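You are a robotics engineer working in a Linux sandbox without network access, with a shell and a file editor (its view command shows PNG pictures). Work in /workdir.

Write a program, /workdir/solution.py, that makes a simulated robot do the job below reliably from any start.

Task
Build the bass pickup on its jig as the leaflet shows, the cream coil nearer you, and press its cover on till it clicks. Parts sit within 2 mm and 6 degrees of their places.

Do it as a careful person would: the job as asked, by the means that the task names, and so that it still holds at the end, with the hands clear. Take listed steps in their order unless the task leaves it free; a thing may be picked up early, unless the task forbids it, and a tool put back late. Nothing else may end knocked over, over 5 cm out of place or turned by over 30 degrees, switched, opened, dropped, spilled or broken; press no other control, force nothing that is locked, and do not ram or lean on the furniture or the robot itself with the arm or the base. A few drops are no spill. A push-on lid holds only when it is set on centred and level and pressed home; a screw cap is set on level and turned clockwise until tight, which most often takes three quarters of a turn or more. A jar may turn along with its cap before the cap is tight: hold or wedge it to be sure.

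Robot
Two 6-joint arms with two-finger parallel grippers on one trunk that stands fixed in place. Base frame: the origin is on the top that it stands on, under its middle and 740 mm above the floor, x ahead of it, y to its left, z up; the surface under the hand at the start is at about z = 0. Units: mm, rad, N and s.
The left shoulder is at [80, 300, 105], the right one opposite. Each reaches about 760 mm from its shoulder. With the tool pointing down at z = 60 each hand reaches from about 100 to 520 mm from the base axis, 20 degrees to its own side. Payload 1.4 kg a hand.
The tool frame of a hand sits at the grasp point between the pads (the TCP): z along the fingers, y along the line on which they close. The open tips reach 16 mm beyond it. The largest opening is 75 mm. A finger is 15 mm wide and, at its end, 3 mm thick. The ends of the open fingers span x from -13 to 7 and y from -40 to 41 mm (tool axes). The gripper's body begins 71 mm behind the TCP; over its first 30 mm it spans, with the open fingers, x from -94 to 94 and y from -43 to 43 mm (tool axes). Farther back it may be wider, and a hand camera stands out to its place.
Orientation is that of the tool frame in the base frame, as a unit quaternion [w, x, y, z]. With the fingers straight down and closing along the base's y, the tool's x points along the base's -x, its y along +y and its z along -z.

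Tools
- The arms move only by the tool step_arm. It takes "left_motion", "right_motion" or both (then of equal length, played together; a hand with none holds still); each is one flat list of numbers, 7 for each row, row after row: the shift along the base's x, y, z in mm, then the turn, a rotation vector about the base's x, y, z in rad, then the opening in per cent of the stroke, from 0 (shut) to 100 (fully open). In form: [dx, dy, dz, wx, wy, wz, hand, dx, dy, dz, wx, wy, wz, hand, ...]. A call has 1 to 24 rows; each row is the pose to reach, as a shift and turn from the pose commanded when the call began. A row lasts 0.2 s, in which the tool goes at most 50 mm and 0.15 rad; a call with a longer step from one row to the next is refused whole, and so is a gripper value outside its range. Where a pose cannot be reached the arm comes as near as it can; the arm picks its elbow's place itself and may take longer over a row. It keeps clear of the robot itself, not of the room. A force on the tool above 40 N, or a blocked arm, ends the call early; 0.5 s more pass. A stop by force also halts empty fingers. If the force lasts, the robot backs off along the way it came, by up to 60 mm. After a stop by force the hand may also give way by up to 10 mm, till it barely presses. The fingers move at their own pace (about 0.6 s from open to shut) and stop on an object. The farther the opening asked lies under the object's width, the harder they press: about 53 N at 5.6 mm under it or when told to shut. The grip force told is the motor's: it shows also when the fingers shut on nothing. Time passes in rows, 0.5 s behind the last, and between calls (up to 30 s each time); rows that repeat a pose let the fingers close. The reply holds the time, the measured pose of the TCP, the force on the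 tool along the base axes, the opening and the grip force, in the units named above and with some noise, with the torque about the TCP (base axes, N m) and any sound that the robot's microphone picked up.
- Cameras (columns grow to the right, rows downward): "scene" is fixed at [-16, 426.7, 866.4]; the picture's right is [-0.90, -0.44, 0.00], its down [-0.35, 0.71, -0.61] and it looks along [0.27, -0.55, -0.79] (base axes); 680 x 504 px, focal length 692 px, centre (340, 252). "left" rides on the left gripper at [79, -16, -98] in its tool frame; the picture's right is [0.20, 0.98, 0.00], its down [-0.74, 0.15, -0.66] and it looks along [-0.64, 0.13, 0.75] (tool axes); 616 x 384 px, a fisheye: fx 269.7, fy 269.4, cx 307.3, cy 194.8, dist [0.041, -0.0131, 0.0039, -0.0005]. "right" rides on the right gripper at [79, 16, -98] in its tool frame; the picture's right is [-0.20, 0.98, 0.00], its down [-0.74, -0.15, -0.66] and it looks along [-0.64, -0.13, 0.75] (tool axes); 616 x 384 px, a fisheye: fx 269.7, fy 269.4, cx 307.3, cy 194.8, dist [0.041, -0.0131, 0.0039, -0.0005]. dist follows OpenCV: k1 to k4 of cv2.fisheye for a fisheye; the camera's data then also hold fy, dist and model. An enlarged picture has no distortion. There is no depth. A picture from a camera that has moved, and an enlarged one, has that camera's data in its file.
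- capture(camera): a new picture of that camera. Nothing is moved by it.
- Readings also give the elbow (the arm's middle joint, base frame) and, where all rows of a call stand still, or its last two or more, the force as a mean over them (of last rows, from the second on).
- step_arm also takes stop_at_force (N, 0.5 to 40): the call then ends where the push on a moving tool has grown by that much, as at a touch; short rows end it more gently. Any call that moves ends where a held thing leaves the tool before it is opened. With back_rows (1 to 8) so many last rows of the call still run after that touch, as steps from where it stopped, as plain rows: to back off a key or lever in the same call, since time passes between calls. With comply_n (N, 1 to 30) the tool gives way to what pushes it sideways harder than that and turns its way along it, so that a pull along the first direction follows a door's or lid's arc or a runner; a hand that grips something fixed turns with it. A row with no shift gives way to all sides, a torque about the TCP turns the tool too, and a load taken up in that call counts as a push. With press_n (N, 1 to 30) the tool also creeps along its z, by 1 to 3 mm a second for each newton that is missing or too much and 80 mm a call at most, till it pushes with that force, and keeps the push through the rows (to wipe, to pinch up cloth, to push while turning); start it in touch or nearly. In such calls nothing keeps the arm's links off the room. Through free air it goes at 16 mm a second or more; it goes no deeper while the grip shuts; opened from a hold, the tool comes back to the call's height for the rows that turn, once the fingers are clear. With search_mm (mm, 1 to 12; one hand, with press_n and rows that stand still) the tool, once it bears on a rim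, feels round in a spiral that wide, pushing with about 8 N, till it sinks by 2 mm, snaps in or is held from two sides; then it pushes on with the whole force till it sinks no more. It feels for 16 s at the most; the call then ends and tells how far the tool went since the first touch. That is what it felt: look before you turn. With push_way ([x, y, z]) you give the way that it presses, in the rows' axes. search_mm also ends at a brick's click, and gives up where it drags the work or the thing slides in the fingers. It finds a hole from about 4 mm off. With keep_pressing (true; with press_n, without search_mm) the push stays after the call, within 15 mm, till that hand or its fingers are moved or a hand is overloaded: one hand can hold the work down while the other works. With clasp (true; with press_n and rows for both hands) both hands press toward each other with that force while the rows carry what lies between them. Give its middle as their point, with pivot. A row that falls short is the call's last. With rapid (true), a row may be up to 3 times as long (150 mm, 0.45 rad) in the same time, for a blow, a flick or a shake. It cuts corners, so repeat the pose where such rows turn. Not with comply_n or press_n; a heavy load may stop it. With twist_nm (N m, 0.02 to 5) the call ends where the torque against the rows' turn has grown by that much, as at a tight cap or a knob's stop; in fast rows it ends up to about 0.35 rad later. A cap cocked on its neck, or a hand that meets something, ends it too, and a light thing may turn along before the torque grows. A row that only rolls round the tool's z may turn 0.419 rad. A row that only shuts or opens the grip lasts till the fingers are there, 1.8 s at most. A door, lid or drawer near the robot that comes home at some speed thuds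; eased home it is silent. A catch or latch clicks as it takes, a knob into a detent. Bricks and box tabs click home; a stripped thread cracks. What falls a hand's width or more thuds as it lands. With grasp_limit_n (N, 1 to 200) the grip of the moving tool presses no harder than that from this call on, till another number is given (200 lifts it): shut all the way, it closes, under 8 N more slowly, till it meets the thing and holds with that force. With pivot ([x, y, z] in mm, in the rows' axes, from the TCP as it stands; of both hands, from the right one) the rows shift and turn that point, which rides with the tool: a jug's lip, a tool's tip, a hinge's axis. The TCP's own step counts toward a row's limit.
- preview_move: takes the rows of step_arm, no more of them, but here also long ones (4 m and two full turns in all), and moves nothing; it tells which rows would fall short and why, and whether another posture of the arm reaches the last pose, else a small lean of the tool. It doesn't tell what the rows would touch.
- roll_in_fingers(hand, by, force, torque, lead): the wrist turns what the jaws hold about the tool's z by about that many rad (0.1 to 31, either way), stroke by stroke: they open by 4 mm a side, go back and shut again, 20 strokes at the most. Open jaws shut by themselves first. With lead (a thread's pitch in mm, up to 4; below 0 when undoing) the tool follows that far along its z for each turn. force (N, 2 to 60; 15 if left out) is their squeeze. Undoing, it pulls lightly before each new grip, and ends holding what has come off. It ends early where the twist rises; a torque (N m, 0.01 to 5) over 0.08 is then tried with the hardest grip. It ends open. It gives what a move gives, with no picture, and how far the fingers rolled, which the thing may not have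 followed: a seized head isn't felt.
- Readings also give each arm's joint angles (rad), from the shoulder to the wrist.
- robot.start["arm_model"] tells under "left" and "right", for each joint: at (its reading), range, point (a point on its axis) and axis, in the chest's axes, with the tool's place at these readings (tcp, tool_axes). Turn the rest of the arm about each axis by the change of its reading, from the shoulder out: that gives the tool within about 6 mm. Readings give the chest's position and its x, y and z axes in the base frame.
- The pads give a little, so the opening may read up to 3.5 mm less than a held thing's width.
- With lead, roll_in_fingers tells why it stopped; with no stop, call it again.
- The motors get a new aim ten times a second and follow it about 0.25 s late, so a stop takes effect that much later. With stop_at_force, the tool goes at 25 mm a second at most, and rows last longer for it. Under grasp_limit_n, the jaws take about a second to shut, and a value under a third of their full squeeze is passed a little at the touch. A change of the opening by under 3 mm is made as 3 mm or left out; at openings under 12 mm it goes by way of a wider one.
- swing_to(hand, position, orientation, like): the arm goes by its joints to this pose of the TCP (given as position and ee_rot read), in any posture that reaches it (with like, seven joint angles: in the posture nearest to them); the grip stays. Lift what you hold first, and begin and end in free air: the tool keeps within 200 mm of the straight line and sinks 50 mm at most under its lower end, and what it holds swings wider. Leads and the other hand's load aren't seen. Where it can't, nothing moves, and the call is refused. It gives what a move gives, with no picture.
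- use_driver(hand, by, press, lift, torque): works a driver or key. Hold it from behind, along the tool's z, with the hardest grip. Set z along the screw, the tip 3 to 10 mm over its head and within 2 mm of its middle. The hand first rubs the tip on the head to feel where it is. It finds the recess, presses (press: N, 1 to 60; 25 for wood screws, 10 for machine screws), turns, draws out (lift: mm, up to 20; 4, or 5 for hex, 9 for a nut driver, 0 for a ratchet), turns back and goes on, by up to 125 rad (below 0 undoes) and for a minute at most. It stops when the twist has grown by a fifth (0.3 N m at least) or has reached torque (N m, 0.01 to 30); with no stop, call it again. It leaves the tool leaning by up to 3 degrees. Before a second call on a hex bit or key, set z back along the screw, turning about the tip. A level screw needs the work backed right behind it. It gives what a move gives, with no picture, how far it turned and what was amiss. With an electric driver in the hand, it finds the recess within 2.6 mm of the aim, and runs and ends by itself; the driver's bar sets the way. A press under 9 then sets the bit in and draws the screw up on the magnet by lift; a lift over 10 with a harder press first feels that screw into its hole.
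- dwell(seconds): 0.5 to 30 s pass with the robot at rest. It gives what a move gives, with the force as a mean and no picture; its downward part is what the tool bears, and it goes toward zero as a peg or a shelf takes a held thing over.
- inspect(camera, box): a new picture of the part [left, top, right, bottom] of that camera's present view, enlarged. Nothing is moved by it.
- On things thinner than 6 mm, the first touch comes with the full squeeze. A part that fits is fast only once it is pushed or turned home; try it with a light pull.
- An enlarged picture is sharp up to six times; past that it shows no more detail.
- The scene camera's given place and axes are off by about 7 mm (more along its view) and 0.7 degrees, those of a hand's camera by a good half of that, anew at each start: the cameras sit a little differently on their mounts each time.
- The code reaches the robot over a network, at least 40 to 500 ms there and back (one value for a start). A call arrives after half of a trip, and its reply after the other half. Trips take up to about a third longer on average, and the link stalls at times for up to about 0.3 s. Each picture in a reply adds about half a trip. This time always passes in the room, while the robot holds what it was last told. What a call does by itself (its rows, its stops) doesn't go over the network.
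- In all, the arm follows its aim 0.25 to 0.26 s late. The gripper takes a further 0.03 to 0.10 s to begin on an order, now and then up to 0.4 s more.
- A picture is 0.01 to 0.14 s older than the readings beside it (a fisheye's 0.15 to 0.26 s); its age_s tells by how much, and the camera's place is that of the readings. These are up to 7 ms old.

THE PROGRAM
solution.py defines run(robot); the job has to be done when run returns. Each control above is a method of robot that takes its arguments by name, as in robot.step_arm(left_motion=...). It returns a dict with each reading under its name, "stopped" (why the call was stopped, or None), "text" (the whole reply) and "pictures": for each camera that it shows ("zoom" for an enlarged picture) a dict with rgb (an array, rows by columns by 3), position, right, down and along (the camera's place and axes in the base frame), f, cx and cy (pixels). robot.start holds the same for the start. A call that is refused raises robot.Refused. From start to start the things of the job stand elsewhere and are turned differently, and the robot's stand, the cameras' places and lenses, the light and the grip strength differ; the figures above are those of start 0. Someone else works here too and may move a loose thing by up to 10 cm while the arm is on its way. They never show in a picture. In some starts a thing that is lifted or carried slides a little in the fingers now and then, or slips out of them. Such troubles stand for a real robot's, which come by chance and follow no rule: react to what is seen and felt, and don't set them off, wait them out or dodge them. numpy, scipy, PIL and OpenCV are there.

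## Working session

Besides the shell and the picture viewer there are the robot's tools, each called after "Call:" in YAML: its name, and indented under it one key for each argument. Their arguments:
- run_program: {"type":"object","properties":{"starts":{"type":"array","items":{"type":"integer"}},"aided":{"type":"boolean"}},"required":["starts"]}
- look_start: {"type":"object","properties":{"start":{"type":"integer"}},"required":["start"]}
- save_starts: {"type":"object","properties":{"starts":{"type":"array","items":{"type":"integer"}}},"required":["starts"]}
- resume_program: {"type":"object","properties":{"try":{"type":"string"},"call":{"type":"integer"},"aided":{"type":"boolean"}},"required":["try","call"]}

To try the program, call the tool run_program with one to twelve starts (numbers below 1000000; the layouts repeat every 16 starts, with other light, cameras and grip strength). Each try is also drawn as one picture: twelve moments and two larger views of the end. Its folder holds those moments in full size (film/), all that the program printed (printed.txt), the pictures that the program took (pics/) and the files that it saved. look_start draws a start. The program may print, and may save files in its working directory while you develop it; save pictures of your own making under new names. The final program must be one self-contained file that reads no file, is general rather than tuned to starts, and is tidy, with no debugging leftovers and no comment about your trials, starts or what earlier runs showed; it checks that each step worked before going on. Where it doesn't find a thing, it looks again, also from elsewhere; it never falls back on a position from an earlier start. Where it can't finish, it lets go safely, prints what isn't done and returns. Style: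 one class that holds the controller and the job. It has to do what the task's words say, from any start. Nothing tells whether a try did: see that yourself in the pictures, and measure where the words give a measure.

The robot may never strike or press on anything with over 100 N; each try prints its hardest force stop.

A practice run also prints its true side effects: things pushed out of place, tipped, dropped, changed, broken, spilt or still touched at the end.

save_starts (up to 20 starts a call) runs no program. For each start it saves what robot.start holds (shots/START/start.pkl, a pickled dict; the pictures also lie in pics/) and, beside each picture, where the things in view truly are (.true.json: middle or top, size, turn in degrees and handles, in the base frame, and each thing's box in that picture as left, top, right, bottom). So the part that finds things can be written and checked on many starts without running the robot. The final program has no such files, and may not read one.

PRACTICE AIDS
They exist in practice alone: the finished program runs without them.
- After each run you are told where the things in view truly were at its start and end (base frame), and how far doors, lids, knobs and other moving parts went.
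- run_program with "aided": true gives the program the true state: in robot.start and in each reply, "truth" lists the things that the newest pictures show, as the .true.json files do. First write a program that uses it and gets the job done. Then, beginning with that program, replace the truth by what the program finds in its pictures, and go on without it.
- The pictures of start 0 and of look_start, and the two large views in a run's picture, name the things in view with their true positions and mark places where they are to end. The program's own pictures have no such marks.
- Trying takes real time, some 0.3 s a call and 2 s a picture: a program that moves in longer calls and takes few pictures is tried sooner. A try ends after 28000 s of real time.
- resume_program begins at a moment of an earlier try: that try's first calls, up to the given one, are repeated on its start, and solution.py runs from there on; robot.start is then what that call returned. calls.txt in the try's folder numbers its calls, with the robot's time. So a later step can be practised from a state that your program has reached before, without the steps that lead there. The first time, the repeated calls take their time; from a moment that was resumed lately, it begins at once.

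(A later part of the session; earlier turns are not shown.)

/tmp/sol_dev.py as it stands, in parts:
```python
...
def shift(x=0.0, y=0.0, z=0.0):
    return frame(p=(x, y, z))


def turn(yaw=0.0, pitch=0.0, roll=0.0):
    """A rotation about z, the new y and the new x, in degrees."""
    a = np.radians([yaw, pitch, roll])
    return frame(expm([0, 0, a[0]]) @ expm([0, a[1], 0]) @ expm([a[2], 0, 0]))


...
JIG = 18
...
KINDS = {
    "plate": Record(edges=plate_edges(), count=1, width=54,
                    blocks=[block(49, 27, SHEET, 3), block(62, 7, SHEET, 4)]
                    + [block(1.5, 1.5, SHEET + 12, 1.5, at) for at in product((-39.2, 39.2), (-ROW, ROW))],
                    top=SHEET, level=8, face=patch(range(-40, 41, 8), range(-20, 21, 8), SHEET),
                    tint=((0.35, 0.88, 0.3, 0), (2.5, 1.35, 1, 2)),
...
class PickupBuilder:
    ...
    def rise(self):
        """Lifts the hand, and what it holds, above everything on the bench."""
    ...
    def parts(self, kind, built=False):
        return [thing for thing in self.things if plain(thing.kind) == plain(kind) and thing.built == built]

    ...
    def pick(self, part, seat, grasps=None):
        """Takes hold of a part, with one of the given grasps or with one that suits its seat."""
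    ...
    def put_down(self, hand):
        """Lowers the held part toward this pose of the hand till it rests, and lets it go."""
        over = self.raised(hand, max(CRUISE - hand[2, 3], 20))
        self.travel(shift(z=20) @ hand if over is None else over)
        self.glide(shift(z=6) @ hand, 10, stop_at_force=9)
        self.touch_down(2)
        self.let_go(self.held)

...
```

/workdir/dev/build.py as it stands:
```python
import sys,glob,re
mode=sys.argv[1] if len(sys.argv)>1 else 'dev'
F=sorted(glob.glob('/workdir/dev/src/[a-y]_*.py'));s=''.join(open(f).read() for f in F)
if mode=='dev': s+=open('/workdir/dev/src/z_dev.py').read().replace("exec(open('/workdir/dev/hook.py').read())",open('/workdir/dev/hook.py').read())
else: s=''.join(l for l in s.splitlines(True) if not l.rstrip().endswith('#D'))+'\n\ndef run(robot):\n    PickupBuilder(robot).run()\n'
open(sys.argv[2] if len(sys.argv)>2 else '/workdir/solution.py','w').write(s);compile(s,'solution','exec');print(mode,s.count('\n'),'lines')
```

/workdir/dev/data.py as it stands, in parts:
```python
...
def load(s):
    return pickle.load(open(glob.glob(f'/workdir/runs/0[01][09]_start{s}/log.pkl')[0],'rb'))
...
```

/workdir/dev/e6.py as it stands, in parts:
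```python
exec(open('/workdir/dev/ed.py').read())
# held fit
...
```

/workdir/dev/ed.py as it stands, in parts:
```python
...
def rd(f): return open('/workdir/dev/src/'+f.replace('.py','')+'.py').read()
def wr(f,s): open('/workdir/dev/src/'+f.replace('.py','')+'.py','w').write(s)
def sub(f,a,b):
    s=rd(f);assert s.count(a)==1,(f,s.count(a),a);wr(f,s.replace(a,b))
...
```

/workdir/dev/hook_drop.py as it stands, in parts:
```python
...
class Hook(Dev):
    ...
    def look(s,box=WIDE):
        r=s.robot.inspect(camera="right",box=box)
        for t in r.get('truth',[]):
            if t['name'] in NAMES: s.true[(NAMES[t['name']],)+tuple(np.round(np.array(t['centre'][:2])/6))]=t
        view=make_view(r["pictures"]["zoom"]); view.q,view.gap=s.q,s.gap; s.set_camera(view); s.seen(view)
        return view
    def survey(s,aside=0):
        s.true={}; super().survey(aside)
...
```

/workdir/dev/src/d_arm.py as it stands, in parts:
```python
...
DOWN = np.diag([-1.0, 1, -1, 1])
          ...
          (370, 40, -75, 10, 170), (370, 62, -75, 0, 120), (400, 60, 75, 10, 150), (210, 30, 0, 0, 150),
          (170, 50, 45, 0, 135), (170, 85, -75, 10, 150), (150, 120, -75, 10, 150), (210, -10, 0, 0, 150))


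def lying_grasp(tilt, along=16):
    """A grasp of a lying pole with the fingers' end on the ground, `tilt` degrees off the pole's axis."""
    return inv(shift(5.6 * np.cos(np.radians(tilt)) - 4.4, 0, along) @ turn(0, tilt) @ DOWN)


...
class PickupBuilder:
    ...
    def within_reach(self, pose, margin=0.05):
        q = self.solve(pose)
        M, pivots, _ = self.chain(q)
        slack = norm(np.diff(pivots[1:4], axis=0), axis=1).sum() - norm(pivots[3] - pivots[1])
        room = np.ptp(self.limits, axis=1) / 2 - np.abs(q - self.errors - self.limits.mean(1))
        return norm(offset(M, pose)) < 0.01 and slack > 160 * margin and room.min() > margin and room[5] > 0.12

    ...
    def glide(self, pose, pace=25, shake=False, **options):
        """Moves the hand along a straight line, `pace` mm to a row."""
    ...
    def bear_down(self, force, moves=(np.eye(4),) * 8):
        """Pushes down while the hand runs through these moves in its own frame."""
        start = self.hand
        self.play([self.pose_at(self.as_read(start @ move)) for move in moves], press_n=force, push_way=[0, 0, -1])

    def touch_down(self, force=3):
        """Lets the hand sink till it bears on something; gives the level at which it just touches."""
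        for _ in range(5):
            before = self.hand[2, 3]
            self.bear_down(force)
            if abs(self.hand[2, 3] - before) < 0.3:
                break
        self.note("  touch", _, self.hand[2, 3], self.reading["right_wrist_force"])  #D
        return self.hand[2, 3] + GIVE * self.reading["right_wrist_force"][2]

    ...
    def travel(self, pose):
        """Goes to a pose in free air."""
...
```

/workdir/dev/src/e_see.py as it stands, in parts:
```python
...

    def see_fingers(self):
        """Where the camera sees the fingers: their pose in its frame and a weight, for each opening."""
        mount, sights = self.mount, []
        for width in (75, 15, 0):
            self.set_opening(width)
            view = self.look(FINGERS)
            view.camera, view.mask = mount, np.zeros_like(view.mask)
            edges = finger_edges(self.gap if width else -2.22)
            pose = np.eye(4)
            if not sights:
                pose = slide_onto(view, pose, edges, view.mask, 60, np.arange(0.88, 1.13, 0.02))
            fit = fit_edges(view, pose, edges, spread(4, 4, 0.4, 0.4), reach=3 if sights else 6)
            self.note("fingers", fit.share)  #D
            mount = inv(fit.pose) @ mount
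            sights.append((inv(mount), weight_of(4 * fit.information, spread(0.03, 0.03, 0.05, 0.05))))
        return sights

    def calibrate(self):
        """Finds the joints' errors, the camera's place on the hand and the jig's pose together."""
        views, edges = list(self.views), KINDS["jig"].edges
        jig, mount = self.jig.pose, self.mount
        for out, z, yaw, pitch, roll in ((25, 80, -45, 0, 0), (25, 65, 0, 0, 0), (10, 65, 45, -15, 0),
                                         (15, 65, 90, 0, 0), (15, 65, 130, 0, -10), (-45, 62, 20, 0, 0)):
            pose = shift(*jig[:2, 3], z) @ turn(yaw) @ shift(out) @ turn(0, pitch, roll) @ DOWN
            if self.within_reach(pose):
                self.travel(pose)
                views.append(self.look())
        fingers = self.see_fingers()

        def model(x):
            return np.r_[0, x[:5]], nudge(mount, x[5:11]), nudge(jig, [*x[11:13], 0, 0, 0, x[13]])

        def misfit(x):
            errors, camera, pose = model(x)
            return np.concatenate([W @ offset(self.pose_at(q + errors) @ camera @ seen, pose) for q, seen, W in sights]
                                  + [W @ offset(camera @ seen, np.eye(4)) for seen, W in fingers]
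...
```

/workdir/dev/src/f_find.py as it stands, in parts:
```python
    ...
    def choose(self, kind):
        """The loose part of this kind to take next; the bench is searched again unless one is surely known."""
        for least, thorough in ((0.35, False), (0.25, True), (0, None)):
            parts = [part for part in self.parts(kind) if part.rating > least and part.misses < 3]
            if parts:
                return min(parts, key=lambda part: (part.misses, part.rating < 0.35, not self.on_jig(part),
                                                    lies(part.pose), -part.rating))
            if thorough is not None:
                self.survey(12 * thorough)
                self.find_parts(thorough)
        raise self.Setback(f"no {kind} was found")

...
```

```bash
cd /workdir; grep -n "TRUE\|DROP" runs/03[78]_start*/notes.txt | cut -c1-170 | awk -F: '{print}' | head -150
```

```text
runs/037_start32/notes.txt:28:64 DROP plate [224.55 -83.84  30.08] 0
runs/037_start32/notes.txt:42:95 TRUE plate [210. -84.  32.] [18. 45.] 89.00
runs/037_start32/notes.txt:74:143 DROP magnet [262.44 -84.81  56.19] 0
runs/037_start32/notes.txt:85:169 TRUE magnet [238. -83.  25.] [22. 28.] -90.00
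runs/037_start32/notes.txt:96:187 DROP magnet [262.9  -85.05  23.92] 0
runs/037_start32/notes.txt:107:214 TRUE magnet [256. -83.  21.] [18. 24.] -90.00
runs/037_start32/notes.txt:154:293 DROP spacer [262.31 -83.74  24.68] 0
runs/037_start32/notes.txt:167:312 DROP spacer [263.47 -87.6   23.75] 0
runs/037_start32/notes.txt:177:339 TRUE spacer [ 327. -398.  170.] [165. 175.] 86.00
runs/037_start32/notes.txt:178:339 TRUE spacer [ 464. -294.  140.] [131. 149.] -180.00
runs/037_start32/notes.txt:179:339 TRUE spacer [ 469. -294.  134.] [125. 143.] -180.00
runs/037_start32/notes.txt:180:339 TRUE spacer [ 444. -139.  129.] [120. 137.] 158.00
runs/037_start32/notes.txt:181:339 TRUE spacer [ 449. -140.  123.] [114. 132.] 158.00
runs/037_start32/notes.txt:182:339 TRUE spacer [379.  -1. 141.] [136. 147.] 147.00
runs/037_start32/notes.txt:183:339 TRUE spacer [383.  -2. 136.] [130. 141.] 147.00
runs/037_start32/notes.txt:184:339 TRUE spacer [337. -60. 167.] [161. 172.] 145.00
runs/037_start32/notes.txt:185:339 TRUE spacer [223.  32. 124.] [121. 127.] 168.00
runs/037_start32/notes.txt:186:339 TRUE spacer [227.  31. 118.] [114. 121.] 168.00
runs/037_start32/notes.txt:187:339 TRUE spacer [249.  50. 145.] [140. 150.] -45.00
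runs/037_start32/notes.txt:188:339 TRUE spacer [ 242. -190.  149.] [145. 152.] -149.00
runs/037_start32/notes.txt:189:339 TRUE spacer [ 160. -168.  140.] [137. 143.] -85.00
runs/037_start32/notes.txt:190:339 TRUE spacer [ 159. -164.  134.] [131. 137.] -85.00
runs/037_start32/notes.txt:191:339 TRUE spacer [  68. -132.  152.] [147. 158.] -169.00
runs/037_start32/notes.txt:192:339 TRUE spacer [  72. -130.  146.] [141. 152.] -169.00
runs/037_start32/notes.txt:193:339 TRUE spacer [ -24. -168.  152.] [147. 157.] -135.00
runs/037_start32/notes.txt:194:339 TRUE spacer [ -21. -164.  146.] [141. 152.] -135.00
runs/037_start32/notes.txt:195:339 TRUE spacer [ 267. -336.  148.] [144. 151.] 170.00
runs/037_start32/notes.txt:210:364 TRUE spacer [ 324. -396.  175.] [170. 180.] 86.00
runs/037_start32/notes.txt:211:364 TRUE spacer [ 464. -294.  140.] [131. 149.] -180.00
runs/037_start32/notes.txt:212:364 TRUE spacer [ 471. -293.  136.] [126. 145.] -180.00
runs/037_start32/notes.txt:213:364 TRUE spacer [ 444. -139.  129.] [121. 137.] 158.00
runs/037_start32/notes.txt:214:364 TRUE spacer [ 449. -139.  123.] [115. 132.] 158.00
runs/037_start32/notes.txt:215:364 TRUE spacer [377.   0. 139.] [134. 144.] 147.00
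runs/037_start32/notes.txt:216:364 TRUE spacer [381.  -2. 133.] [128. 138.] 147.00
runs/037_start32/notes.txt:217:364 TRUE spacer [338. -60. 168.] [163. 174.] 145.00
runs/037_start32/notes.txt:218:364 TRUE spacer [223.  32. 124.] [121. 127.] 168.00
runs/037_start32/notes.txt:219:364 TRUE spacer [226.  28. 124.] [121. 127.] 168.00
runs/037_start32/notes.txt:220:364 TRUE spacer [251.  49. 151.] [146. 156.] -45.00
runs/037_start32/notes.txt:221:364 TRUE spacer [ 242. -189.  151.] [147. 154.] -148.00
runs/037_start32/notes.txt:222:364 TRUE spacer [ 160. -168.  140.] [137. 143.] -85.00
runs/037_start32/notes.txt:223:364 TRUE spacer [ 159. -164.  134.] [131. 137.] -85.00
runs/037_start32/notes.txt:224:364 TRUE spacer [  68. -132.  152.] [147. 158.] -169.00
runs/037_start32/notes.txt:225:364 TRUE spacer [  74. -129.  147.] [141. 153.] -169.00
runs/037_start32/notes.txt:226:364 TRUE spacer [ -21. -167.  148.] [142. 153.] -135.00
runs/037_start32/notes.txt:227:364 TRUE spacer [ -21. -164.  146.] [141. 152.] -135.00
runs/037_start32/notes.txt:228:364 TRUE spacer [ 267. -334.  147.] [143. 150.] 170.00
runs/037_start32/notes.txt:229:364 TRUE spacer [ 325. -400.  169.] [164. 174.] 86.00
runs/037_start32/notes.txt:230:364 TRUE spacer [230.  27. 118.] [114. 121.] 168.00
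runs/037_start32/notes.txt:231:364 TRUE spacer [249.  53. 145.] [140. 150.] -45.00
runs/037_start32/notes.txt:232:364 TRUE spacer [ 157. -166.  133.] [130. 136.] -85.00
runs/037_start32/notes.txt:247:389 TRUE spacer [ 324. -398.  169.] [164. 174.] 86.00
runs/037_start32/notes.txt:248:389 TRUE spacer [ 464. -294.  140.] [131. 149.] -180.00
runs/037_start32/notes.txt:249:389 TRUE spacer [ 470. -294.  136.] [126. 145.] 180.00
runs/037_start32/notes.txt:250:389 TRUE spacer [ 444. -139.  129.] [121. 137.] 158.00
runs/037_start32/notes.txt:251:389 TRUE spacer [ 449. -140.  123.] [115. 132.] 158.00
runs/037_start32/notes.txt:252:389 TRUE spacer [380.  -1. 140.] [134. 145.] 148.00
runs/037_start32/notes.txt:253:389 TRUE spacer [384.  -3. 134.] [128. 139.] 148.00
runs/037_start32/notes.txt:254:389 TRUE spacer [339. -58. 167.] [162. 172.] 145.00
runs/037_start32/notes.txt:255:389 TRUE spacer [223.  32. 124.] [121. 127.] 168.00
runs/037_start32/notes.txt:256:389 TRUE spacer [229.  29. 119.] [116. 123.] 168.00
runs/037_start32/notes.txt:257:389 TRUE spacer [250.  46. 151.] [146. 156.] -44.00
runs/037_start32/notes.txt:258:389 TRUE spacer [ 241. -189.  147.] [143. 150.] -149.00
runs/037_start32/notes.txt:259:389 TRUE spacer [ 160. -165.  134.] [131. 137.] -85.00
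runs/037_start32/notes.txt:260:389 TRUE spacer [ 159. -164.  134.] [131. 137.] -85.00
runs/037_start32/notes.txt:261:389 TRUE spacer [  68. -131.  154.] [148. 159.] -169.00
runs/037_start32/notes.txt:262:389 TRUE spacer [  72. -129.  148.] [142. 154.] -169.00
runs/037_start32/notes.txt:263:389 TRUE spacer [ -21. -170.  154.] [148. 159.] -135.00
runs/037_start32/notes.txt:264:389 TRUE spacer [ -21. -164.  146.] [141. 152.] -135.00
runs/037_start32/notes.txt:265:389 TRUE spacer [ 264. -335.  148.] [144. 152.] 170.00
runs/037_start32/notes.txt:266:389 TRUE spacer [ 325. -400.  169.] [164. 174.] 86.00
runs/037_start32/notes.txt:267:389 TRUE spacer [230.  27. 118.] [114. 121.] 168.00
runs/037_start32/notes.txt:268:389 TRUE spacer [249.  53. 145.] [140. 150.] -45.00
runs/037_start32/notes.txt:269:389 TRUE spacer [ 157. -166.  133.] [130. 136.] -85.00
runs/037_start32/notes.txt:270:389 TRUE spacer [247.  50. 145.] [140. 150.] -44.00
runs/037_start32/notes.txt:271:389 TRUE spacer [ -19. -166.  148.] [142. 153.] -135.00
runs/037_start32/notes.txt:272:389 TRUE spacer [ 260. -334.  154.] [151. 158.] 170.00
runs/037_start32/notes.txt:287:414 TRUE spacer [ 325. -399.  169.] [164. 174.] 86.00
runs/037_start32/notes.txt:288:414 TRUE spacer [ 464. -294.  140.] [131. 149.] -180.00
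runs/037_start32/notes.txt:289:414 TRUE spacer [ 471. -293.  135.] [126. 145.] -180.00
runs/037_start32/notes.txt:290:414 TRUE spacer [ 446. -137.  131.] [122. 139.] 158.00
runs/037_start32/notes.txt:291:414 TRUE spacer [ 451. -138.  125.] [116. 134.] 158.00
runs/037_start32/notes.txt:292:414 TRUE spacer [379.   0. 140.] [135. 145.] 147.00
runs/037_start32/notes.txt:293:414 TRUE spacer [383.  -1. 134.] [129. 140.] 147.00
runs/037_start32/notes.txt:294:414 TRUE spacer [335. -59. 171.] [166. 176.] 145.00
runs/037_start32/notes.txt:295:414 TRUE spacer [224.  28. 125.] [122. 128.] 168.00
runs/037_start32/notes.txt:296:414 TRUE spacer [229.  29. 119.] [116. 123.] 168.00
runs/037_start32/notes.txt:297:414 TRUE spacer [250.  48. 153.] [148. 158.] -45.00
runs/037_start32/notes.txt:298:414 TRUE spacer [ 237. -190.  155.] [152. 159.] -148.00
runs/037_start32/notes.txt:299:414 TRUE spacer [ 162. -168.  139.] [136. 142.] -85.00
runs/037_start32/notes.txt:300:414 TRUE spacer [ 159. -164.  134.] [131. 137.] -85.00
runs/037_start32/notes.txt:301:414 TRUE spacer [  68. -132.  152.] [147. 158.] -169.00
runs/037_start32/notes.txt:302:414 TRUE spacer [  72. -130.  147.] [141. 152.] -169.00
runs/037_start32/notes.txt:303:414 TRUE spacer [ -22. -166.  147.] [141. 152.] -135.00
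runs/037_start32/notes.txt:304:414 TRUE spacer [ -21. -164.  146.] [141. 152.] -135.00
runs/037_start32/notes.txt:305:414 TRUE spacer [ 266. -334.  148.] [145. 152.] 171.00
runs/037_start32/notes.txt:306:414 TRUE spacer [ 325. -400.  169.] [164. 174.] 86.00
runs/037_start32/notes.txt:307:414 TRUE spacer [228.  27. 119.] [115. 122.] 168.00
runs/037_start32/notes.txt:308:414 TRUE spacer [249.  53. 145.] [140. 150.] -45.00
runs/037_start32/notes.txt:309:414 TRUE spacer [ 157. -166.  133.] [130. 136.] -85.00
runs/037_start32/notes.txt:310:414 TRUE spacer [247.  50. 145.] [140. 150.] -44.00
runs/037_start32/notes.txt:311:414 TRUE spacer [ -19. -166.  148.] [142. 153.] -135.00
runs/037_start32/notes.txt:312:414 TRUE spacer [ 260. -334.  154.] [151. 158.] 170.00
runs/037_start32/notes.txt:313:414 TRUE spacer [340. -60. 165.] [160. 170.] 145.00
runs/037_start32/notes.txt:314:414 TRUE spacer [247.  52. 147.] [142. 152.] -44.00
runs/037_start32/notes.txt:315:414 TRUE spacer [ 240. -188.  149.] [145. 153.] -148.00
runs/037_start32/notes.txt:316:414 TRUE spacer [ 162. -164.  133.] [129. 136.] -85.00
runs/037_start33/notes.txt:30:65 DROP plate [ 262.16 -137.43   29.81] 0
runs/037_start33/notes.txt:44:87 DROP magnet [ 262.65 -135.52   55.96] 0
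runs/037_start33/notes.txt:55:113 TRUE magnet [ 340. -104.    3.] [0. 6.] -91.00
runs/037_start33/notes.txt:76:143 DROP magnet [ 301.98 -133.6    57.5 ] 0
runs/037_start33/notes.txt:87:169 TRUE magnet [ 262. -137.   24.] [20. 28.] -80.00
runs/037_start33/notes.txt:162:302 DROP black coil [ 249.05 -111.74   56.41] 0
runs/037_start33/notes.txt:171:328 TRUE black coil [157. -46.   7.] [ 0. 13.] 65.00
runs/037_start33/notes.txt:199:368 DROP cream coil [ 262.34 -118.39   58.14] 0
runs/037_start33/notes.txt:207:394 TRUE cream coil [339. -46.  11.] [ 0. 22.] -79.00
runs/037_start33/notes.txt:214:419 TRUE cream coil [339. -46.  11.] [ 0. 22.] -79.00
runs/037_start33/notes.txt:222:444 TRUE cream coil [339. -46.  11.] [ 0. 22.] -79.00
runs/037_start33/notes.txt:229:469 TRUE cream coil [339. -46.  11.] [ 0. 22.] -79.00
runs/037_start33/notes.txt:240:496 TRUE cream coil [339. -46.  11.] [ 0. 22.] -79.00
runs/037_start38/notes.txt:27:61 DROP plate [ 274.42 -128.8    55.59] 0
runs/037_start38/notes.txt:39:88 TRUE plate [ 332. -101.   17.] [ 0. 34.] -90.00
runs/037_start38/notes.txt:96:162 TRUE plate [ 332. -101.   17.] [ 0. 34.] -90.00
runs/037_start38/notes.txt:117:201 TRUE plate [ 332. -102.   17.] [ 0. 34.] -90.00
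runs/037_start38/notes.txt:137:239 TRUE plate [ 332. -101.   17.] [ 0. 34.] -90.00
runs/037_start40/notes.txt:48:93 DROP magnet [342.91 -74.57  68.13] 0
runs/037_start40/notes.txt:59:119 TRUE magnet [373. -11.  11.] [ 8. 14.] -146.00
runs/037_start40/notes.txt:70:135 DROP magnet [334.95 -78.79  71.59] 0
runs/037_start40/notes.txt:81:160 TRUE magnet [329. -18.   7.] [ 0. 15.] -147.00
runs/037_start40/notes.txt:160:296 DROP black coil [ 292.7  -139.89   56.89] 0
runs/037_start40/notes.txt:198:363 DROP cream coil [ 268.67 -138.     57.64] 0
runs/037_start40/notes.txt:206:389 TRUE cream coil [289. -28.   7.] [ 0. 13.] -24.00
runs/037_start40/notes.txt:368:581 DROP cover [ 284.56 -205.21   59.12] 0
runs/037_start40/notes.txt:375:606 TRUE cover [ 262. -262.   11.] [ 0. 22.] -148.00
runs/037_start42/notes.txt:50:97 DROP magnet [ 303.51 -133.08   56.82] 0
runs/037_start42/notes.txt:61:123 TRUE magnet [ 295. -129.   23.] [18. 28.] -111.00
runs/037_start42/notes.txt:73:141 DROP magnet [ 300.81 -131.41   24.38] 0
runs/037_start42/notes.txt:84:168 TRUE magnet [ 304. -134.   21.] [18. 24.] -88.00
runs/037_start42/notes.txt:234:473 DROP black coil [220.47 -98.37  53.48] 0
runs/037_start42/notes.txt:243:498 TRUE black coil [178. -73.   7.] [ 0. 13.] -149.00
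runs/037_start42/notes.txt:272:539 DROP cream coil [ 141.9  -151.23   59.9 ] 0
runs/037_start42/notes.txt:280:564 TRUE cream coil [ 126. -151.    7.] [ 0. 13.] -8.00
runs/037_start45/notes.txt:45:92 DROP magnet [ 299.24 -136.54   25.86] 0
runs/037_start45/notes.txt:56:119 TRUE magnet [ 302. -134.   21.] [18. 24.] -90.00
runs/037_start45/notes.txt:67:136 DROP magnet [ 297.58 -136.13   25.63] 0
runs/037_start45/notes.txt:78:163 TRUE magnet [ 305. -134.   21.] [18. 24.] -89.00
runs/037_start45/notes.txt:109:216 DROP spacer [ 386.86 -115.04   58.13] 0
runs/037_start45/notes.txt:122:232 DROP spacer [ 362.4  -119.56   57.39] 0
runs/037_start45/notes.txt:132:257 TRUE spacer [ 411. -127.   11.] [ 8. 13.] -93.00
runs/037_start45/notes.txt:133:257 TRUE spacer [ 389. -129.   11.] [ 8. 13.] -110.00
runs/037_start45/notes.txt:147:288 TRUE spacer [ 411. -127.   11.] [ 8. 13.] -93.00
```

```bash
cd /workdir; python3 - <<'E'
import pickle
for run,call in(('038_start46',366),('038_start45',626)):
    L=pickle.load(open(f'runs/{run}/log.pkl','rb'));n=[r['n'] for r in L['rec'] if r['n']<=call][-12:];print(run,n)
E
python3 dev/show.py -s400 -raw 038_46 $(python3 -c "
import pickle
L=pickle.load(open('runs/038_start46/log.pkl','rb'));print(*[r['n'] for r in L['rec'] if r['n']<=366][-12:])")
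```

```text
038_start46 [344, 346, 348, 350, 352, 354, 356, 358, 360, 362, 364, 366]
038_start45 [604, 606, 608, 610, 612, 614, 616, 618, 620, 622, 624, 626]
```

View /workdir/v/s.png

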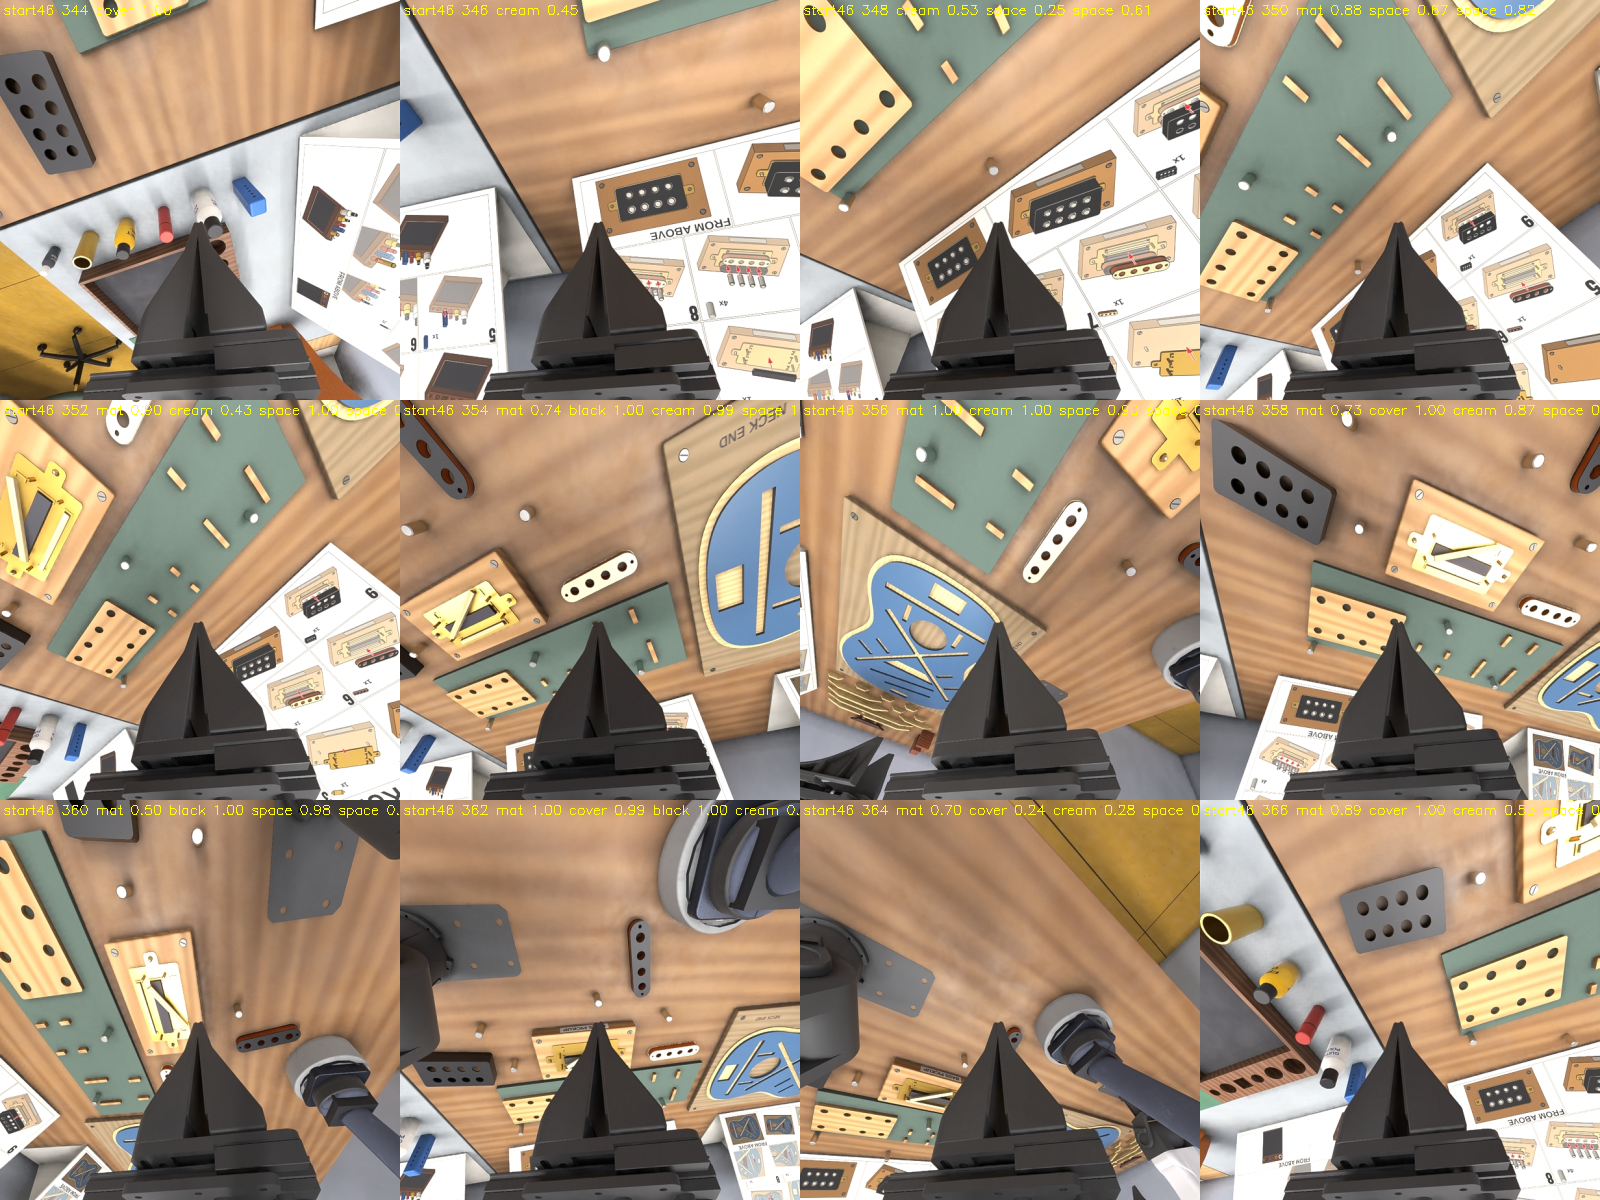

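```bash
cd /workdir; grep -v "None stops so far" runs/038_start33/notes.txt | sed -n 12,40p | cut -c1-330; grep -c "would meet" runs/03[56]_start*/notes.txt | grep -v ":0"
```

```text
44 found magnet 371,-15,17:0.69 206,-135,17:0.37 370,-30,18:0.14
44 found spacer 426,-133,18:0.67 459,-134,18:0.66 395,327,20:0.33 426,-149,17:0.33
44 found pole 373,-356,12:0.60 185,-58,12:0.59 392,79,12:0.56 499,-186,12:0.55 314,-276,12:0.53 496,-218,12:0.52 505,-117,12:0.51 493,-361,12:0.50 224,116,12:0.23 -41,55,12:0.20
44 == plate [ 160.98 -193.61    0.97] 0.42 67.60
46 preview every row is in reach
46 plan 4.19 9.72 61.05 70 0.75 0 0.00
48 track 1.00 0.10 1.55
50 track 0.99 0.08 1.55
52 !! None right hand out of reach, approached as far as the arm can: row 1 (row 1: the arm would meet the robot's body; short by 0.0 mm and 0.0 rad)
52   touch 0 8.75 [ 0.9  0.5 -0.5]
52 felt 3.89 [ 0.9  0.5 -0.5]
56 down [-0.96 -1.47  1.63] [-0.1 -0.3  0.8]
57 down [-0.49 -0.6   0.05] [-2.1  0.   0.1]
58 grip 0.00 0.00
59 SETBACK the fingers did not close on the plate 
85 mat 7560.81 270 [ 412.1 -132.1]
85 border [1. 0. 0.] 550.04 200.01
85 border [ 0. -1.  0.] 414.10 385.87
85   doubts plate [ 142.37 -185.68    1.03] 0.73 0.31 False False
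85 found plate 142,-185,2:0.73 280,-159,19:0.04 405,-272,14:0.04
85 found cover 184,-337,11:0.63 170,-324,11:0.28 198,-350,11:0.15
85 found black coil 131,-39,8:0.72 140,-22,8:0.22 121,-55,8:0.17
85 found cream coil 291,-21,8:0.76 308,-26,8:0.24 272,-16,8:0.14
85 found magnet 371,-15,17:0.69 206,-135,17:0.28 359,-27,18:0.11
85 found spacer 426,-133,18:0.66 460,-134,18:0.66 215,-135,15:0.40 380,118,18:0.38
85 found pole 185,-59,12:0.60 373,-356,12:0.58 392,79,12:0.57 499,-186,12:0.53 505,-117,12:0.52 314,-276,12:0.52 496,-218,12:0.50 494,-361,12:0.48 510,-185,4:0.20 -40,55,12:0.18
85 == plate [ 142.37 -185.68    1.03] 0.44 163.00
87 preview every row is in reach
87 plan 4.76 19.72 69.01 70 0.75 0 0.00
runs/035_start191/notes.txt:10
runs/036_start177/notes.txt:1
```

```bash
cd /workdir; grep -h -B3 -A3 "would meet" runs/035_start191/notes.txt | grep -v "None stops so far" | cut -c1-230 | head -50; echo; grep -h "would meet" runs/0[23]*/notes.txt | grep '!!' | sed -E 's/^[0-9]+ //' | cut -c1-200 | sort | uniq -c | sort -rn | head
```

```text
359 preview every row is in reach
361 SEAT [ 0.66  0.36  0.52  0.85  0.37 -0.15] 0.67 0.77 [0.97 0.97 0.82 0.83 0.84 0.82 0.83 0.82 0.65 0.69 0.68 0.65]
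361 == black coil [  7.29 -86.78   4.04] 0.69 672.80
363 preview right hand would fall short: row 7, 8, 9, 10, 11, 12, 13, 14 (row 7: the arm would meet the robot's body; short by 67.0 mm and 1.012 rad; another posture of the arm reach
364 preview every row is in reach
364 plan 3.87 9.32 -154.52 38 0.00 0 0.00
365 preview right hand would fall short: row 13, 14, 15, 16, 17, 18, 19, 20, 21 (row 13: the arm would meet the robot's body; short by 30.0 mm and 0.489 rad; another posture of the a
366 preview every row is in reach
369 track 0.99 0.22 6.96
371 track 0.98 0.12 6.75
--
374 grip 20.80 32.60
374 grasp [ 0.    0.22  0.   -0.06 -0.   -0.08]
376 held 0.95 [ 0.37  0.13  0.03 -0.43 -0.23 -0.07] [0.95 0.   0.  ]
377 preview right hand would fall short: row 4, 5, 6, 7, 8, 9, 10, 11, 12, 13, 14 (row 4: the arm would meet the robot's body; short by 9.0 mm and 0.035 rad; another posture of the a
378 preview right hand would fall short: row 2, 3, 4, 5, 6, 7, 8, 9, 10, 11, 12, 13, 14 (row 2: the arm would meet the robot's body; short by 33.0 mm and 0.157 rad; another posture o
379 preview every row is in reach
381 held 0.93 [ 0.04  0.01  0.   -0.05 -0.15  0.  ] [0.93 0.   0.  ]
381 aim [-1.08  2.73 29.29 -0.6   0.11 -0.09] 2.58
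--
445 HEIGHT 1.46 8.25 [-0.4  1.1  1.7]
448 SEAT [-0.03  0.03  0.74 -0.01 -0.01  0.  ] 0.03 0.75 [0.63 0.59 0.27 0.27]
448 == pole [ -21.  -146.8    0. ] 0.00 816.30
450 preview right hand would fall short: row 10, 11, 12, 13, 14, 15, 16, 17, 18, 19, 20, 21 (row 10: the arm would meet the robot's body; short by 3.0 mm and 0.087 rad; another postu
451 preview every row is in reach
451 plan 2.10 0.00 -150.00 25.50 3.25 0 0.00
452 preview right hand would fall short: row 10, 11, 12, 13, 14 (row 10: the arm would meet the robot's body; short by 3.0 mm and 0.087 rad; another posture of the arm reaches the la
453 preview every row is in reach
456 track 0.92 0.01 0.03
458 track 0.74 0.02 0.83
--
595 HEIGHT 3.46 10.42 [-1.9  0.5  5.5]
598 SEAT [ 0.03  0.01  0.08 -0.03  0.02 -0.  ] 0.03 0.08 [0.89 0.48 0.55 0.34]
598 == cover [ 197.35 -300.69   -0.59] 0.97 1191.10
600 preview right hand would fall short: row 3, 4, 5, 6, 7, 8, 9, 10, 11, 12, 13, 14 (row 3: the arm would meet the robot's body; short by 3.0 mm and 0.087 rad; another posture of th
601 preview right hand would fall short: row 3, 4, 5, 6, 7, 8, 9, 10, 11, 12, 13, 14, 15, 16, 17, 18, 19, 20, 21 (row 3: the arm would meet the robot's body; short by 3.0 mm and 0.08
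602 preview every row is in reach
602 plan 0.16 0.97 -95.38 68 0.00 0 0.00
603 preview right hand would fall short: row 3, 4, 5, 6, 7 (row 3: the arm would meet the robot's body; short by 3.0 mm and 0.087 rad; another posture of the arm reaches the last pos
604 preview right hand would fall short: row 3, 4, 5, 6, 7, 8, 9, 10, 11, 12, 13, 14 (row 3: the arm would meet the robot's body; short by 3.0 mm and 0.087 rad; another posture of th
605 preview every row is in reach
608 track 1.00 0.93 -0.91
610 track 0.93 0.45 -1.02

      7 !! None right hand out of reach, approached as far as the arm can: row 1 (row 1: the arm would meet the robot's body; short by 4.0 mm and 0.0 rad)
      7 !! None right hand out of reach, approached as far as the arm can: row 1 (row 1: the arm would meet the robot's body; short by 26.0 mm and 0.122 rad)
      4 !! None right hand out of reach, approached as far as the arm can: row 1 (row 1: the arm would meet the robot's body; short by 5.0 mm and 0.0 rad)
      4 !! None right hand out of reach, approached as far as the arm can: row 1 (row 1: the arm would meet the robot's body; short by 3.0 mm and 0.0 rad)
      4 !! None right hand out of reach, approached as far as the arm can: row 1 (row 1: the arm would meet the robot's body; short by 25.0 mm and 0.122 rad)
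      4 !! None right hand out of reach, approached as far as the arm can: row 1 (row 1: the arm would meet the robot's body; short by 24.0 mm and 0.122 rad)
      3 !! None right hand out of reach, approached as far as the arm can: row 2 (row 2: the arm would meet the robot's body; short by 6.0 mm and 0.0 rad)
      3 !! None right hand out of reach, approached as far as the arm can: row 1 (row 1: the arm would meet the robot's body; short by 9.0 mm and 0.0 rad)
      3 !! None right hand out of reach, approached as far as the arm can: row 1 (row 1: the arm would meet the robot's body; short by 0.0 mm and 0.0 rad)
      2 !! None right hand out of reach, approached as far as the arm can: row 2 (row 2: the arm would meet the robot's body; short by 5.0 mm and 0.0 rad)
```

```bash
cd /workdir; cp -r dev/src dev/src_v22; cat > dev/e7.py <<'E'
exec(open('/workdir/dev/ed.py').read())
sub('d_arm','''            self.bear_down(force)
            if abs(self.hand''','''            self.bear_down(force)
            if "out of reach" in self.reading["text"]:  # near its body the robot may refuse to creep
                self.glide(shift(z=-8) @ self.hand, 0.8, stop_at_force=7)
            if abs(self.hand''')
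sub('e_see','''    def see_fingers(self):''','''    def jig_views(self):
        """Takes close pictures of the jig from all round."""
        views = []
        for out, z, yaw, pitch, roll in ROUND_THE_JIG:
            pose = shift(*self.jig.pose[:2, 3], z) @ turn(yaw) @ shift(out) @ turn(0, pitch, roll) @ DOWN
            if self.within_reach(pose):
                self.travel(pose)
                views.append(self.look())
        return views

    def see_fingers(self):''')
s=rd('e_see');a=s.index('        views, edges = list(self.views), KINDS');b=s.index('        fingers = self.see_fingers()')
wr('e_see',s[:a]+'''        views, edges = self.views + self.jig_views(), KINDS["jig"].edges
        jig, mount = self.jig.pose, self.mount
'''+s[b:])
sub('d_arm','''

def lying_grasp(''','''# Distance from the jig's middle and height of the hand, and its yaw, pitch and roll.
ROUND_THE_JIG = ((25, 80, -45, 0, 0), (25, 65, 0, 0, 0), (10, 65, 45, -15, 0),
                 (15, 65, 90, 0, 0), (15, 65, 130, 0, -10), (-45, 62, 20, 0, 0))


def lying_grasp(''')
sub('d_arm','''(210, -10, 0, 0, 150))
# Dist''','''(210, -10, 0, 0, 150))

# Dist''') if '(210, -10, 0, 0, 150))\n# Dist' in rd('d_arm') else 0
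sub('f_find','''                self.survey(12 * thorough)
''','''                self.survey(12 * thorough)
                self.views += self.jig_views()
''')
E
python3 dev/e7.py; grep -n -B4 -A6 "^ROUND_THE" dev/src/d_arm.py
cat > dev/hook.py <<'E'
exec(open('/workdir/dev/hook_drop.py').read())
RESUME=None
E
sed -n 1,3p runs/038_start46/calls.txt; sed -n '364,368p' runs/038_start46/calls.txt | cut -c1-150;  grep -v "None stops so far" runs/038_start46/notes.txt | awk '$1>=240 && $1<=370' | grep -v doubts | cut -c1-170 | grep -E "==|SETBACK|DROP|TRUE|found spacer|SEAT"; echo;  grep -v "None stops so far" runs/038_start45/notes.txt | awk '$1>=560 && $1<=630' | grep -v doubts | cut -c1-170 | head -40
```

```text
19-          (370, 40, -75, 10, 170), (370, 62, -75, 0, 120), (400, 60, 75, 10, 150), (210, 30, 0, 0, 150),
20-          (170, 50, 45, 0, 135), (170, 85, -75, 10, 150), (150, 120, -75, 10, 150), (210, -10, 0, 0, 150))
21-
22-# Distance from the jig's middle and height of the hand, and its yaw, pitch and roll.
23:ROUND_THE_JIG = ((25, 80, -45, 0, 0), (25, 65, 0, 0, 0), (10, 65, 45, -15, 0),
24-                 (15, 65, 90, 0, 0), (15, 65, 130, 0, -10), (-45, 62, 20, 0, 0))
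25-
26-
27-def lying_grasp(tilt, along=16):
28-    """A grasp of a lying pole with the fingers' end on the ground, `tilt` degrees off the pole's axis."""
29-    return inv(shift(5.6 * np.cos(np.radians(tilt)) - 4.4, 0, along) @ turn(0, tilt) @ DOWN)
1 1.8 s step_arm
2 3.1 s step_arm
3 6.5 s step_arm
364 711.4 s inspect
365 714.8 s step_arm
366 714.9 s inspect
367 748.5 s step_arm
368 748.5 s inspect
248 DROP spacer [ 236.29 -132.11   56.58] 0
248 SETBACK the spacer slipped out of the fingers 
274 found spacer T387,-102,13:0.53 T392,-96,8:0.39 T376,-106,27:0.27 T350,188,8:0.24
274 TRUE spacer [ 387. -100.   18.] [15. 21.] -90.00
274 TRUE spacer [ 209. -133.   28.] [20. 35.] -62.00
274 == spacer on its side [ 387.76 -102.21   11.45] 2.08 530.50
338 SEAT [0.58 0.25 0.1  1.17 0.15 0.11] 0.58 0.24 [0.86 0.86 0.86 0.62 0.86 0.86 0.61 0.61 0.98 0.98 0.9  0.9 ]
338 == spacer on its side [392.28 -96.04   6.28] 0.68 669.20
340 SETBACK the spacer on its side is not where it was seen 
366 found spacer 235,-133,23:0.53 210,-126,42:0.27 T354,189,7:0.24
366 TRUE spacer [ 237. -133.   23.] [20. 26.] -90.00
366 TRUE spacer [ 208. -133.   28.] [20. 35.] -63.00
366 == spacer [ 235.39 -133.96   20.4 ] 0.35 714.80

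571 mat 7895.44 268 [ 407.9 -136.1]
571 border [ 1.   -0.02  0.  ] 555.34 196.06
571 border [ 0. -1.  0.] 418.04 365.52
571 found cover 184,-287,10:0.58 166,-277,10:0.26 200,-296,10:0.14
571 found cream coil 290,31,9:0.37 289,49,12:0.09 291,11,8:0.07
571 found pole 389,-376,12:0.54 161,-154,12:0.53 518,-63,12:0.48 503,23,12:0.47 514,-105,12:0.44 338,-75,12:0.41 454,-85,20:0.36 356,-255,20:0.35 94,-404,4:0.24 528,198,1
571 TRUE spacer [ 248. -133.   23.] [20. 26.] 90.00
571 TRUE spacer [ 287. -133.   23.] [20. 26.] -90.00
571 == cream coil [290.13  31.14   3.19] 1.36 1214.00
571 plan 1.71 1.36 94.21 38 3.15 0 0.00
573 track 0.74 0.26 4.60
575 track 0.94 0.03 4.10
578   touch 1 14.45 [-0.5 -1.2  1.7]
578 felt -2.75 [-0.5 -1.2  1.7]
582 down [ 0.38 -0.87  0.81] [0.  0.2 0. ]
583 down [0.1  0.24 0.51] [-0.4  0.6 -0.2]
584 grip 20.50 32.10
584 grasp [ 0.   -0.14  0.   -0.01 -0.   -0.12]
586 held 0.84 [-0.55 -0.08 -0.02  0.24  0.14  0.34] [0.84 0.86 0.  ]
588 held 0.78 [-0.   -0.01  0.01  0.03  0.08  0.03] [0.78 0.8  0.94]
588 aim [-0.79  4.37 31.68 -0.05  0.2  -0.56] 4.55
590 held 0.80 [-0.05  0.01  0.16 -0.07 -0.42 -0.04] [0.8  0.82 0.96]
590 aim [-0.2  -2.33 12.12 -0.31 -0.74  0.08] 2.50
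592 held 0.78 [ 0.04  0.03  0.21 -0.12 -0.59 -0.04] [0.78 0.74 0.96]
592 aim [-0.36 -2.29 12.03 -0.85 -0.42 -0.1 ] 2.49
594 held 0.83 [-0.02  0.01  0.22 -0.11 -0.61 -0.05] [0.83 0.79 0.96]
594 aim [-1.15 -1.65 12.55 -0.01 -0.26  0.  ] 1.65
596 at [-0.9   3.07  4.78  1.02  0.48  0.66] [-0.5  0.3  4. ]
596 HEIGHT 4.78 4.90 [-0.5  0.3  4. ]
601 SEAT [ 0.07  0.52  0.83 -0.42  0.16  0.34] 0.78 1.03 [0.43 0.42 0.39 0.35]
601 SETBACK the cream coil does not show in its seat 
626 mat 7916.60 268 [ 409.9 -136.1]
626 border [ 1.   -0.03  0.  ] 557.58 199.83
626 border [ 0. -1.  0.] 418.04 356.35
626 found cover 184,-287,10:0.55 167,-278,10:0.25 200,-297,9:0.14
626 found cream coil T215,-127,14:0.22 T215,-143,14:0.21 226,-140,35:0.19
626 found pole 389,-376,12:0.53 161,-154,12:0.52 518,-64,12:0.48 504,24,12:0.46 514,-105,12:0.43 338,-75,12:0.39 356,-255,20:0.36 454,-85,20:0.36 96,-404,4:0.19 533,-63,4
626 TRUE spacer [ 248. -133.   23.] [20. 26.] 90.00
626 TRUE spacer [ 287. -133.   23.] [20. 26.] -90.00
```

```bash
cd /workdir; cat > dev/hook.py <<'E'
class Hook(Dev):
    def run(s):
        p=s.parts('plate')[0]; seat=s.jig.pose@shift(z=JIG)
        s.pick(p,seat); s.rise()
RESUME=('038_33',48)
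E
python3 dev/build.py dev
```

```text
dev 2039 lines
```

Call:
resume_program:
  try: "runs/038_start33"
  call: 48

```text
start 33: the program ran to its end; ended at 124 s after 15 calls; force stops 0; side effects: bp base is still touched; picture: runs/039_start33/film.png
truly, at the start (base frame, mm): base plate middle [165.0, -193.0, 7.0], turned 61.0 degrees; bar magnet middle [374.0, -14.0, 18.0], turned -90.0 degrees; maple spacer middle [463.0, -132.0, 18.0], turned -90.0 degrees; maple spacer middle [429.0, -132.0, 18.0], turned -90.0 degrees; cream coil middle [294.0, -21.0, 7.0], turned -15.0 degrees; black coil middle [135.0, -39.0, 7.0], turned 60.0 degrees; pole piece middle [498.0, -358.0, 12.0], turned -159.0 degrees; pole piece middle [394.0, 81.0, 12.0], turned -177.0 degrees; pole piece middle [508.0, -114.0, 12.0], turned 28.0 degrees; pole piece middle [501.0, -215.0, 12.0], turned 53.0 degrees; pole piece middle [503.0, -183.0, 12.0], turned 107.0 degrees; pole piece middle [377.0, -354.0, 12.0], turned 8.0 degrees; pole piece middle [189.0, -58.0, 12.0], turned 77.0 degrees; pole piece middle [319.0, -273.0, 12.0], turned 10.0 degrees; pickup cover middle [190.0, -335.0, 11.0], turned -44.0 degrees; guitar polish bottle middle [399.0, -468.0, 45.0], turned -90.0 degrees
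truly, at the end (base frame, mm): base plate middle [166.0, -191.0, 58.0], turned 62.0 degrees; bar magnet middle [374.0, -14.0, 18.0], turned -90.0 degrees; maple spacer middle [463.0, -132.0, 18.0], turned -90.0 degrees; maple spacer middle [429.0, -132.0, 18.0], turned -90.0 degrees; cream coil middle [294.0, -21.0, 7.0], turned -15.0 degrees; black coil middle [135.0, -39.0, 7.0], turned 60.0 degrees; pole piece middle [498.0, -358.0, 12.0], turned -159.0 degrees; pole piece middle [394.0, 81.0, 12.0], turned -177.0 degrees; pole piece middle [508.0, -114.0, 12.0], turned 28.0 degrees; pole piece middle [501.0, -215.0, 12.0], turned 53.0 degrees; pole piece middle [503.0, -183.0, 12.0], turned 107.0 degrees; pole piece middle [377.0, -354.0, 12.0], turned 8.0 degrees; pole piece middle [189.0, -58.0, 12.0], turned 77.0 degrees; pole piece middle [319.0, -273.0, 12.0], turned 10.0 degrees; pickup cover middle [190.0, -335.0, 11.0], turned -44.0 degrees; short tone bar middle [279.0, 593.0, 7.0], turned 0.0 degrees
```

```bash
cd /workdir; cut -c1-250 runs/039_start33/notes.txt
```

```text
50 preview every row is in reach
50 plan 4.19 9.72 61.05 70 0.75 0 0.00
52 track 0.99 0.10 1.65
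54 track 0.99 0.06 1.70
57   touch 1 4.19 [-1.1 -0.8  2.5]
57 felt -0.65 [-1.1 -0.8  2.5]
61 down [0.6  0.82 1.11] [ 2.2 -1.   6.1]
62 grip 52.90 41.50
62 grasp [ 0.   -0.85 -0.   -0.02 -0.   -0.22]
63 END t 124.00
```

```bash
cd /workdir; cat > dev/hook.py <<'E'
class Hook(Dev):
    def bear_down(s,*a): s.reading['text']+=' out of reach'
    def run(s):
        p=s.parts('plate')[0]; seat=s.jig.pose@shift(z=JIG)
        s.pick(p,seat); s.rise(); s.put_down(p.home)
RESUME=('038_33',48)
E
python3 dev/build.py dev
```

```text
dev 2040 lines
```

Call:
resume_program:
  try: "runs/038_start33"
  call: 48

```text
start 33: the program ran to its end; ended at 136 s after 21 calls; force stops 0; side effects: none; picture: runs/040_start33/film.png
truly, at the start (base frame, mm): base plate middle [165.0, -193.0, 7.0], turned 61.0 degrees; bar magnet middle [374.0, -14.0, 18.0], turned -90.0 degrees; maple spacer middle [463.0, -132.0, 18.0], turned -90.0 degrees; maple spacer middle [429.0, -132.0, 18.0], turned -90.0 degrees; cream coil middle [294.0, -21.0, 7.0], turned -15.0 degrees; black coil middle [135.0, -39.0, 7.0], turned 60.0 degrees; pole piece middle [498.0, -358.0, 12.0], turned -159.0 degrees; pole piece middle [394.0, 81.0, 12.0], turned -177.0 degrees; pole piece middle [508.0, -114.0, 12.0], turned 28.0 degrees; pole piece middle [501.0, -215.0, 12.0], turned 53.0 degrees; pole piece middle [503.0, -183.0, 12.0], turned 107.0 degrees; pole piece middle [377.0, -354.0, 12.0], turned 8.0 degrees; pole piece middle [189.0, -58.0, 12.0], turned 77.0 degrees; pole piece middle [319.0, -273.0, 12.0], turned 10.0 degrees; pickup cover middle [190.0, -335.0, 11.0], turned -44.0 degrees; guitar polish bottle middle [399.0, -468.0, 45.0], turned -90.0 degrees
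truly, at the end (base frame, mm): base plate middle [164.0, -193.0, 7.0], turned 61.0 degrees; bar magnet middle [374.0, -14.0, 18.0], turned -90.0 degrees; maple spacer middle [463.0, -132.0, 18.0], turned -90.0 degrees; maple spacer middle [429.0, -132.0, 18.0], turned -90.0 degrees; cream coil middle [294.0, -21.0, 7.0], turned -15.0 degrees; black coil middle [135.0, -39.0, 7.0], turned 60.0 degrees; pole piece middle [498.0, -358.0, 12.0], turned -159.0 degrees; pole piece middle [394.0, 81.0, 12.0], turned -177.0 degrees; pole piece middle [508.0, -114.0, 12.0], turned 28.0 degrees; pole piece middle [501.0, -215.0, 12.0], turned 53.0 degrees; pole piece middle [503.0, -183.0, 12.0], turned 107.0 degrees; pole piece middle [377.0, -354.0, 12.0], turned 8.0 degrees; pole piece middle [189.0, -58.0, 12.0], turned 77.0 degrees; pole piece middle [319.0, -273.0, 12.0], turned 10.0 degrees; pickup cover middle [190.0, -335.0, 11.0], turned -44.0 degrees; short tone bar middle [279.0, 593.0, 7.0], turned 0.0 degrees
```

```bash
cd /workdir; cut -c1-250 runs/040_start33/notes.txt
```

```text
50 preview every row is in reach
50 plan 4.19 9.72 61.05 70 0.75 0 0.00
52 track 1.00 0.08 1.59
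54 track 0.99 0.06 1.56
56 !! None right hand out of reach, approached as far as the arm can: row 10 (row 10: the arm would meet the robot's body; short by 3.0 mm and 0.0 rad)
57 !! None right hand out of reach, approached as far as the arm can: row 5 (row 5: the arm would meet the robot's body; short by 3.0 mm and 0.0 rad)
57   touch 1 5.01 [-0.2 -0.6  1.4]
57 felt 0.25 [-0.2 -0.6  1.4]
61 down [0.74 0.43 0.82] [0.2 0.3 1.1]
62 grip 52.90 41.80
62 grasp [-0.    0.1  -0.    0.16 -0.    0.28]
67 !! stopped in row 4 (right hand): the force on the tool changed by as much as was asked; the commanded pose now lies on the row's line, as far along as the tool got stopped in row 4 (right hand): the force on the tool changed by as much as was ask
67   touch 1 2.77 [-0.8 -0.3  0.8]
69 END t 135.60
```

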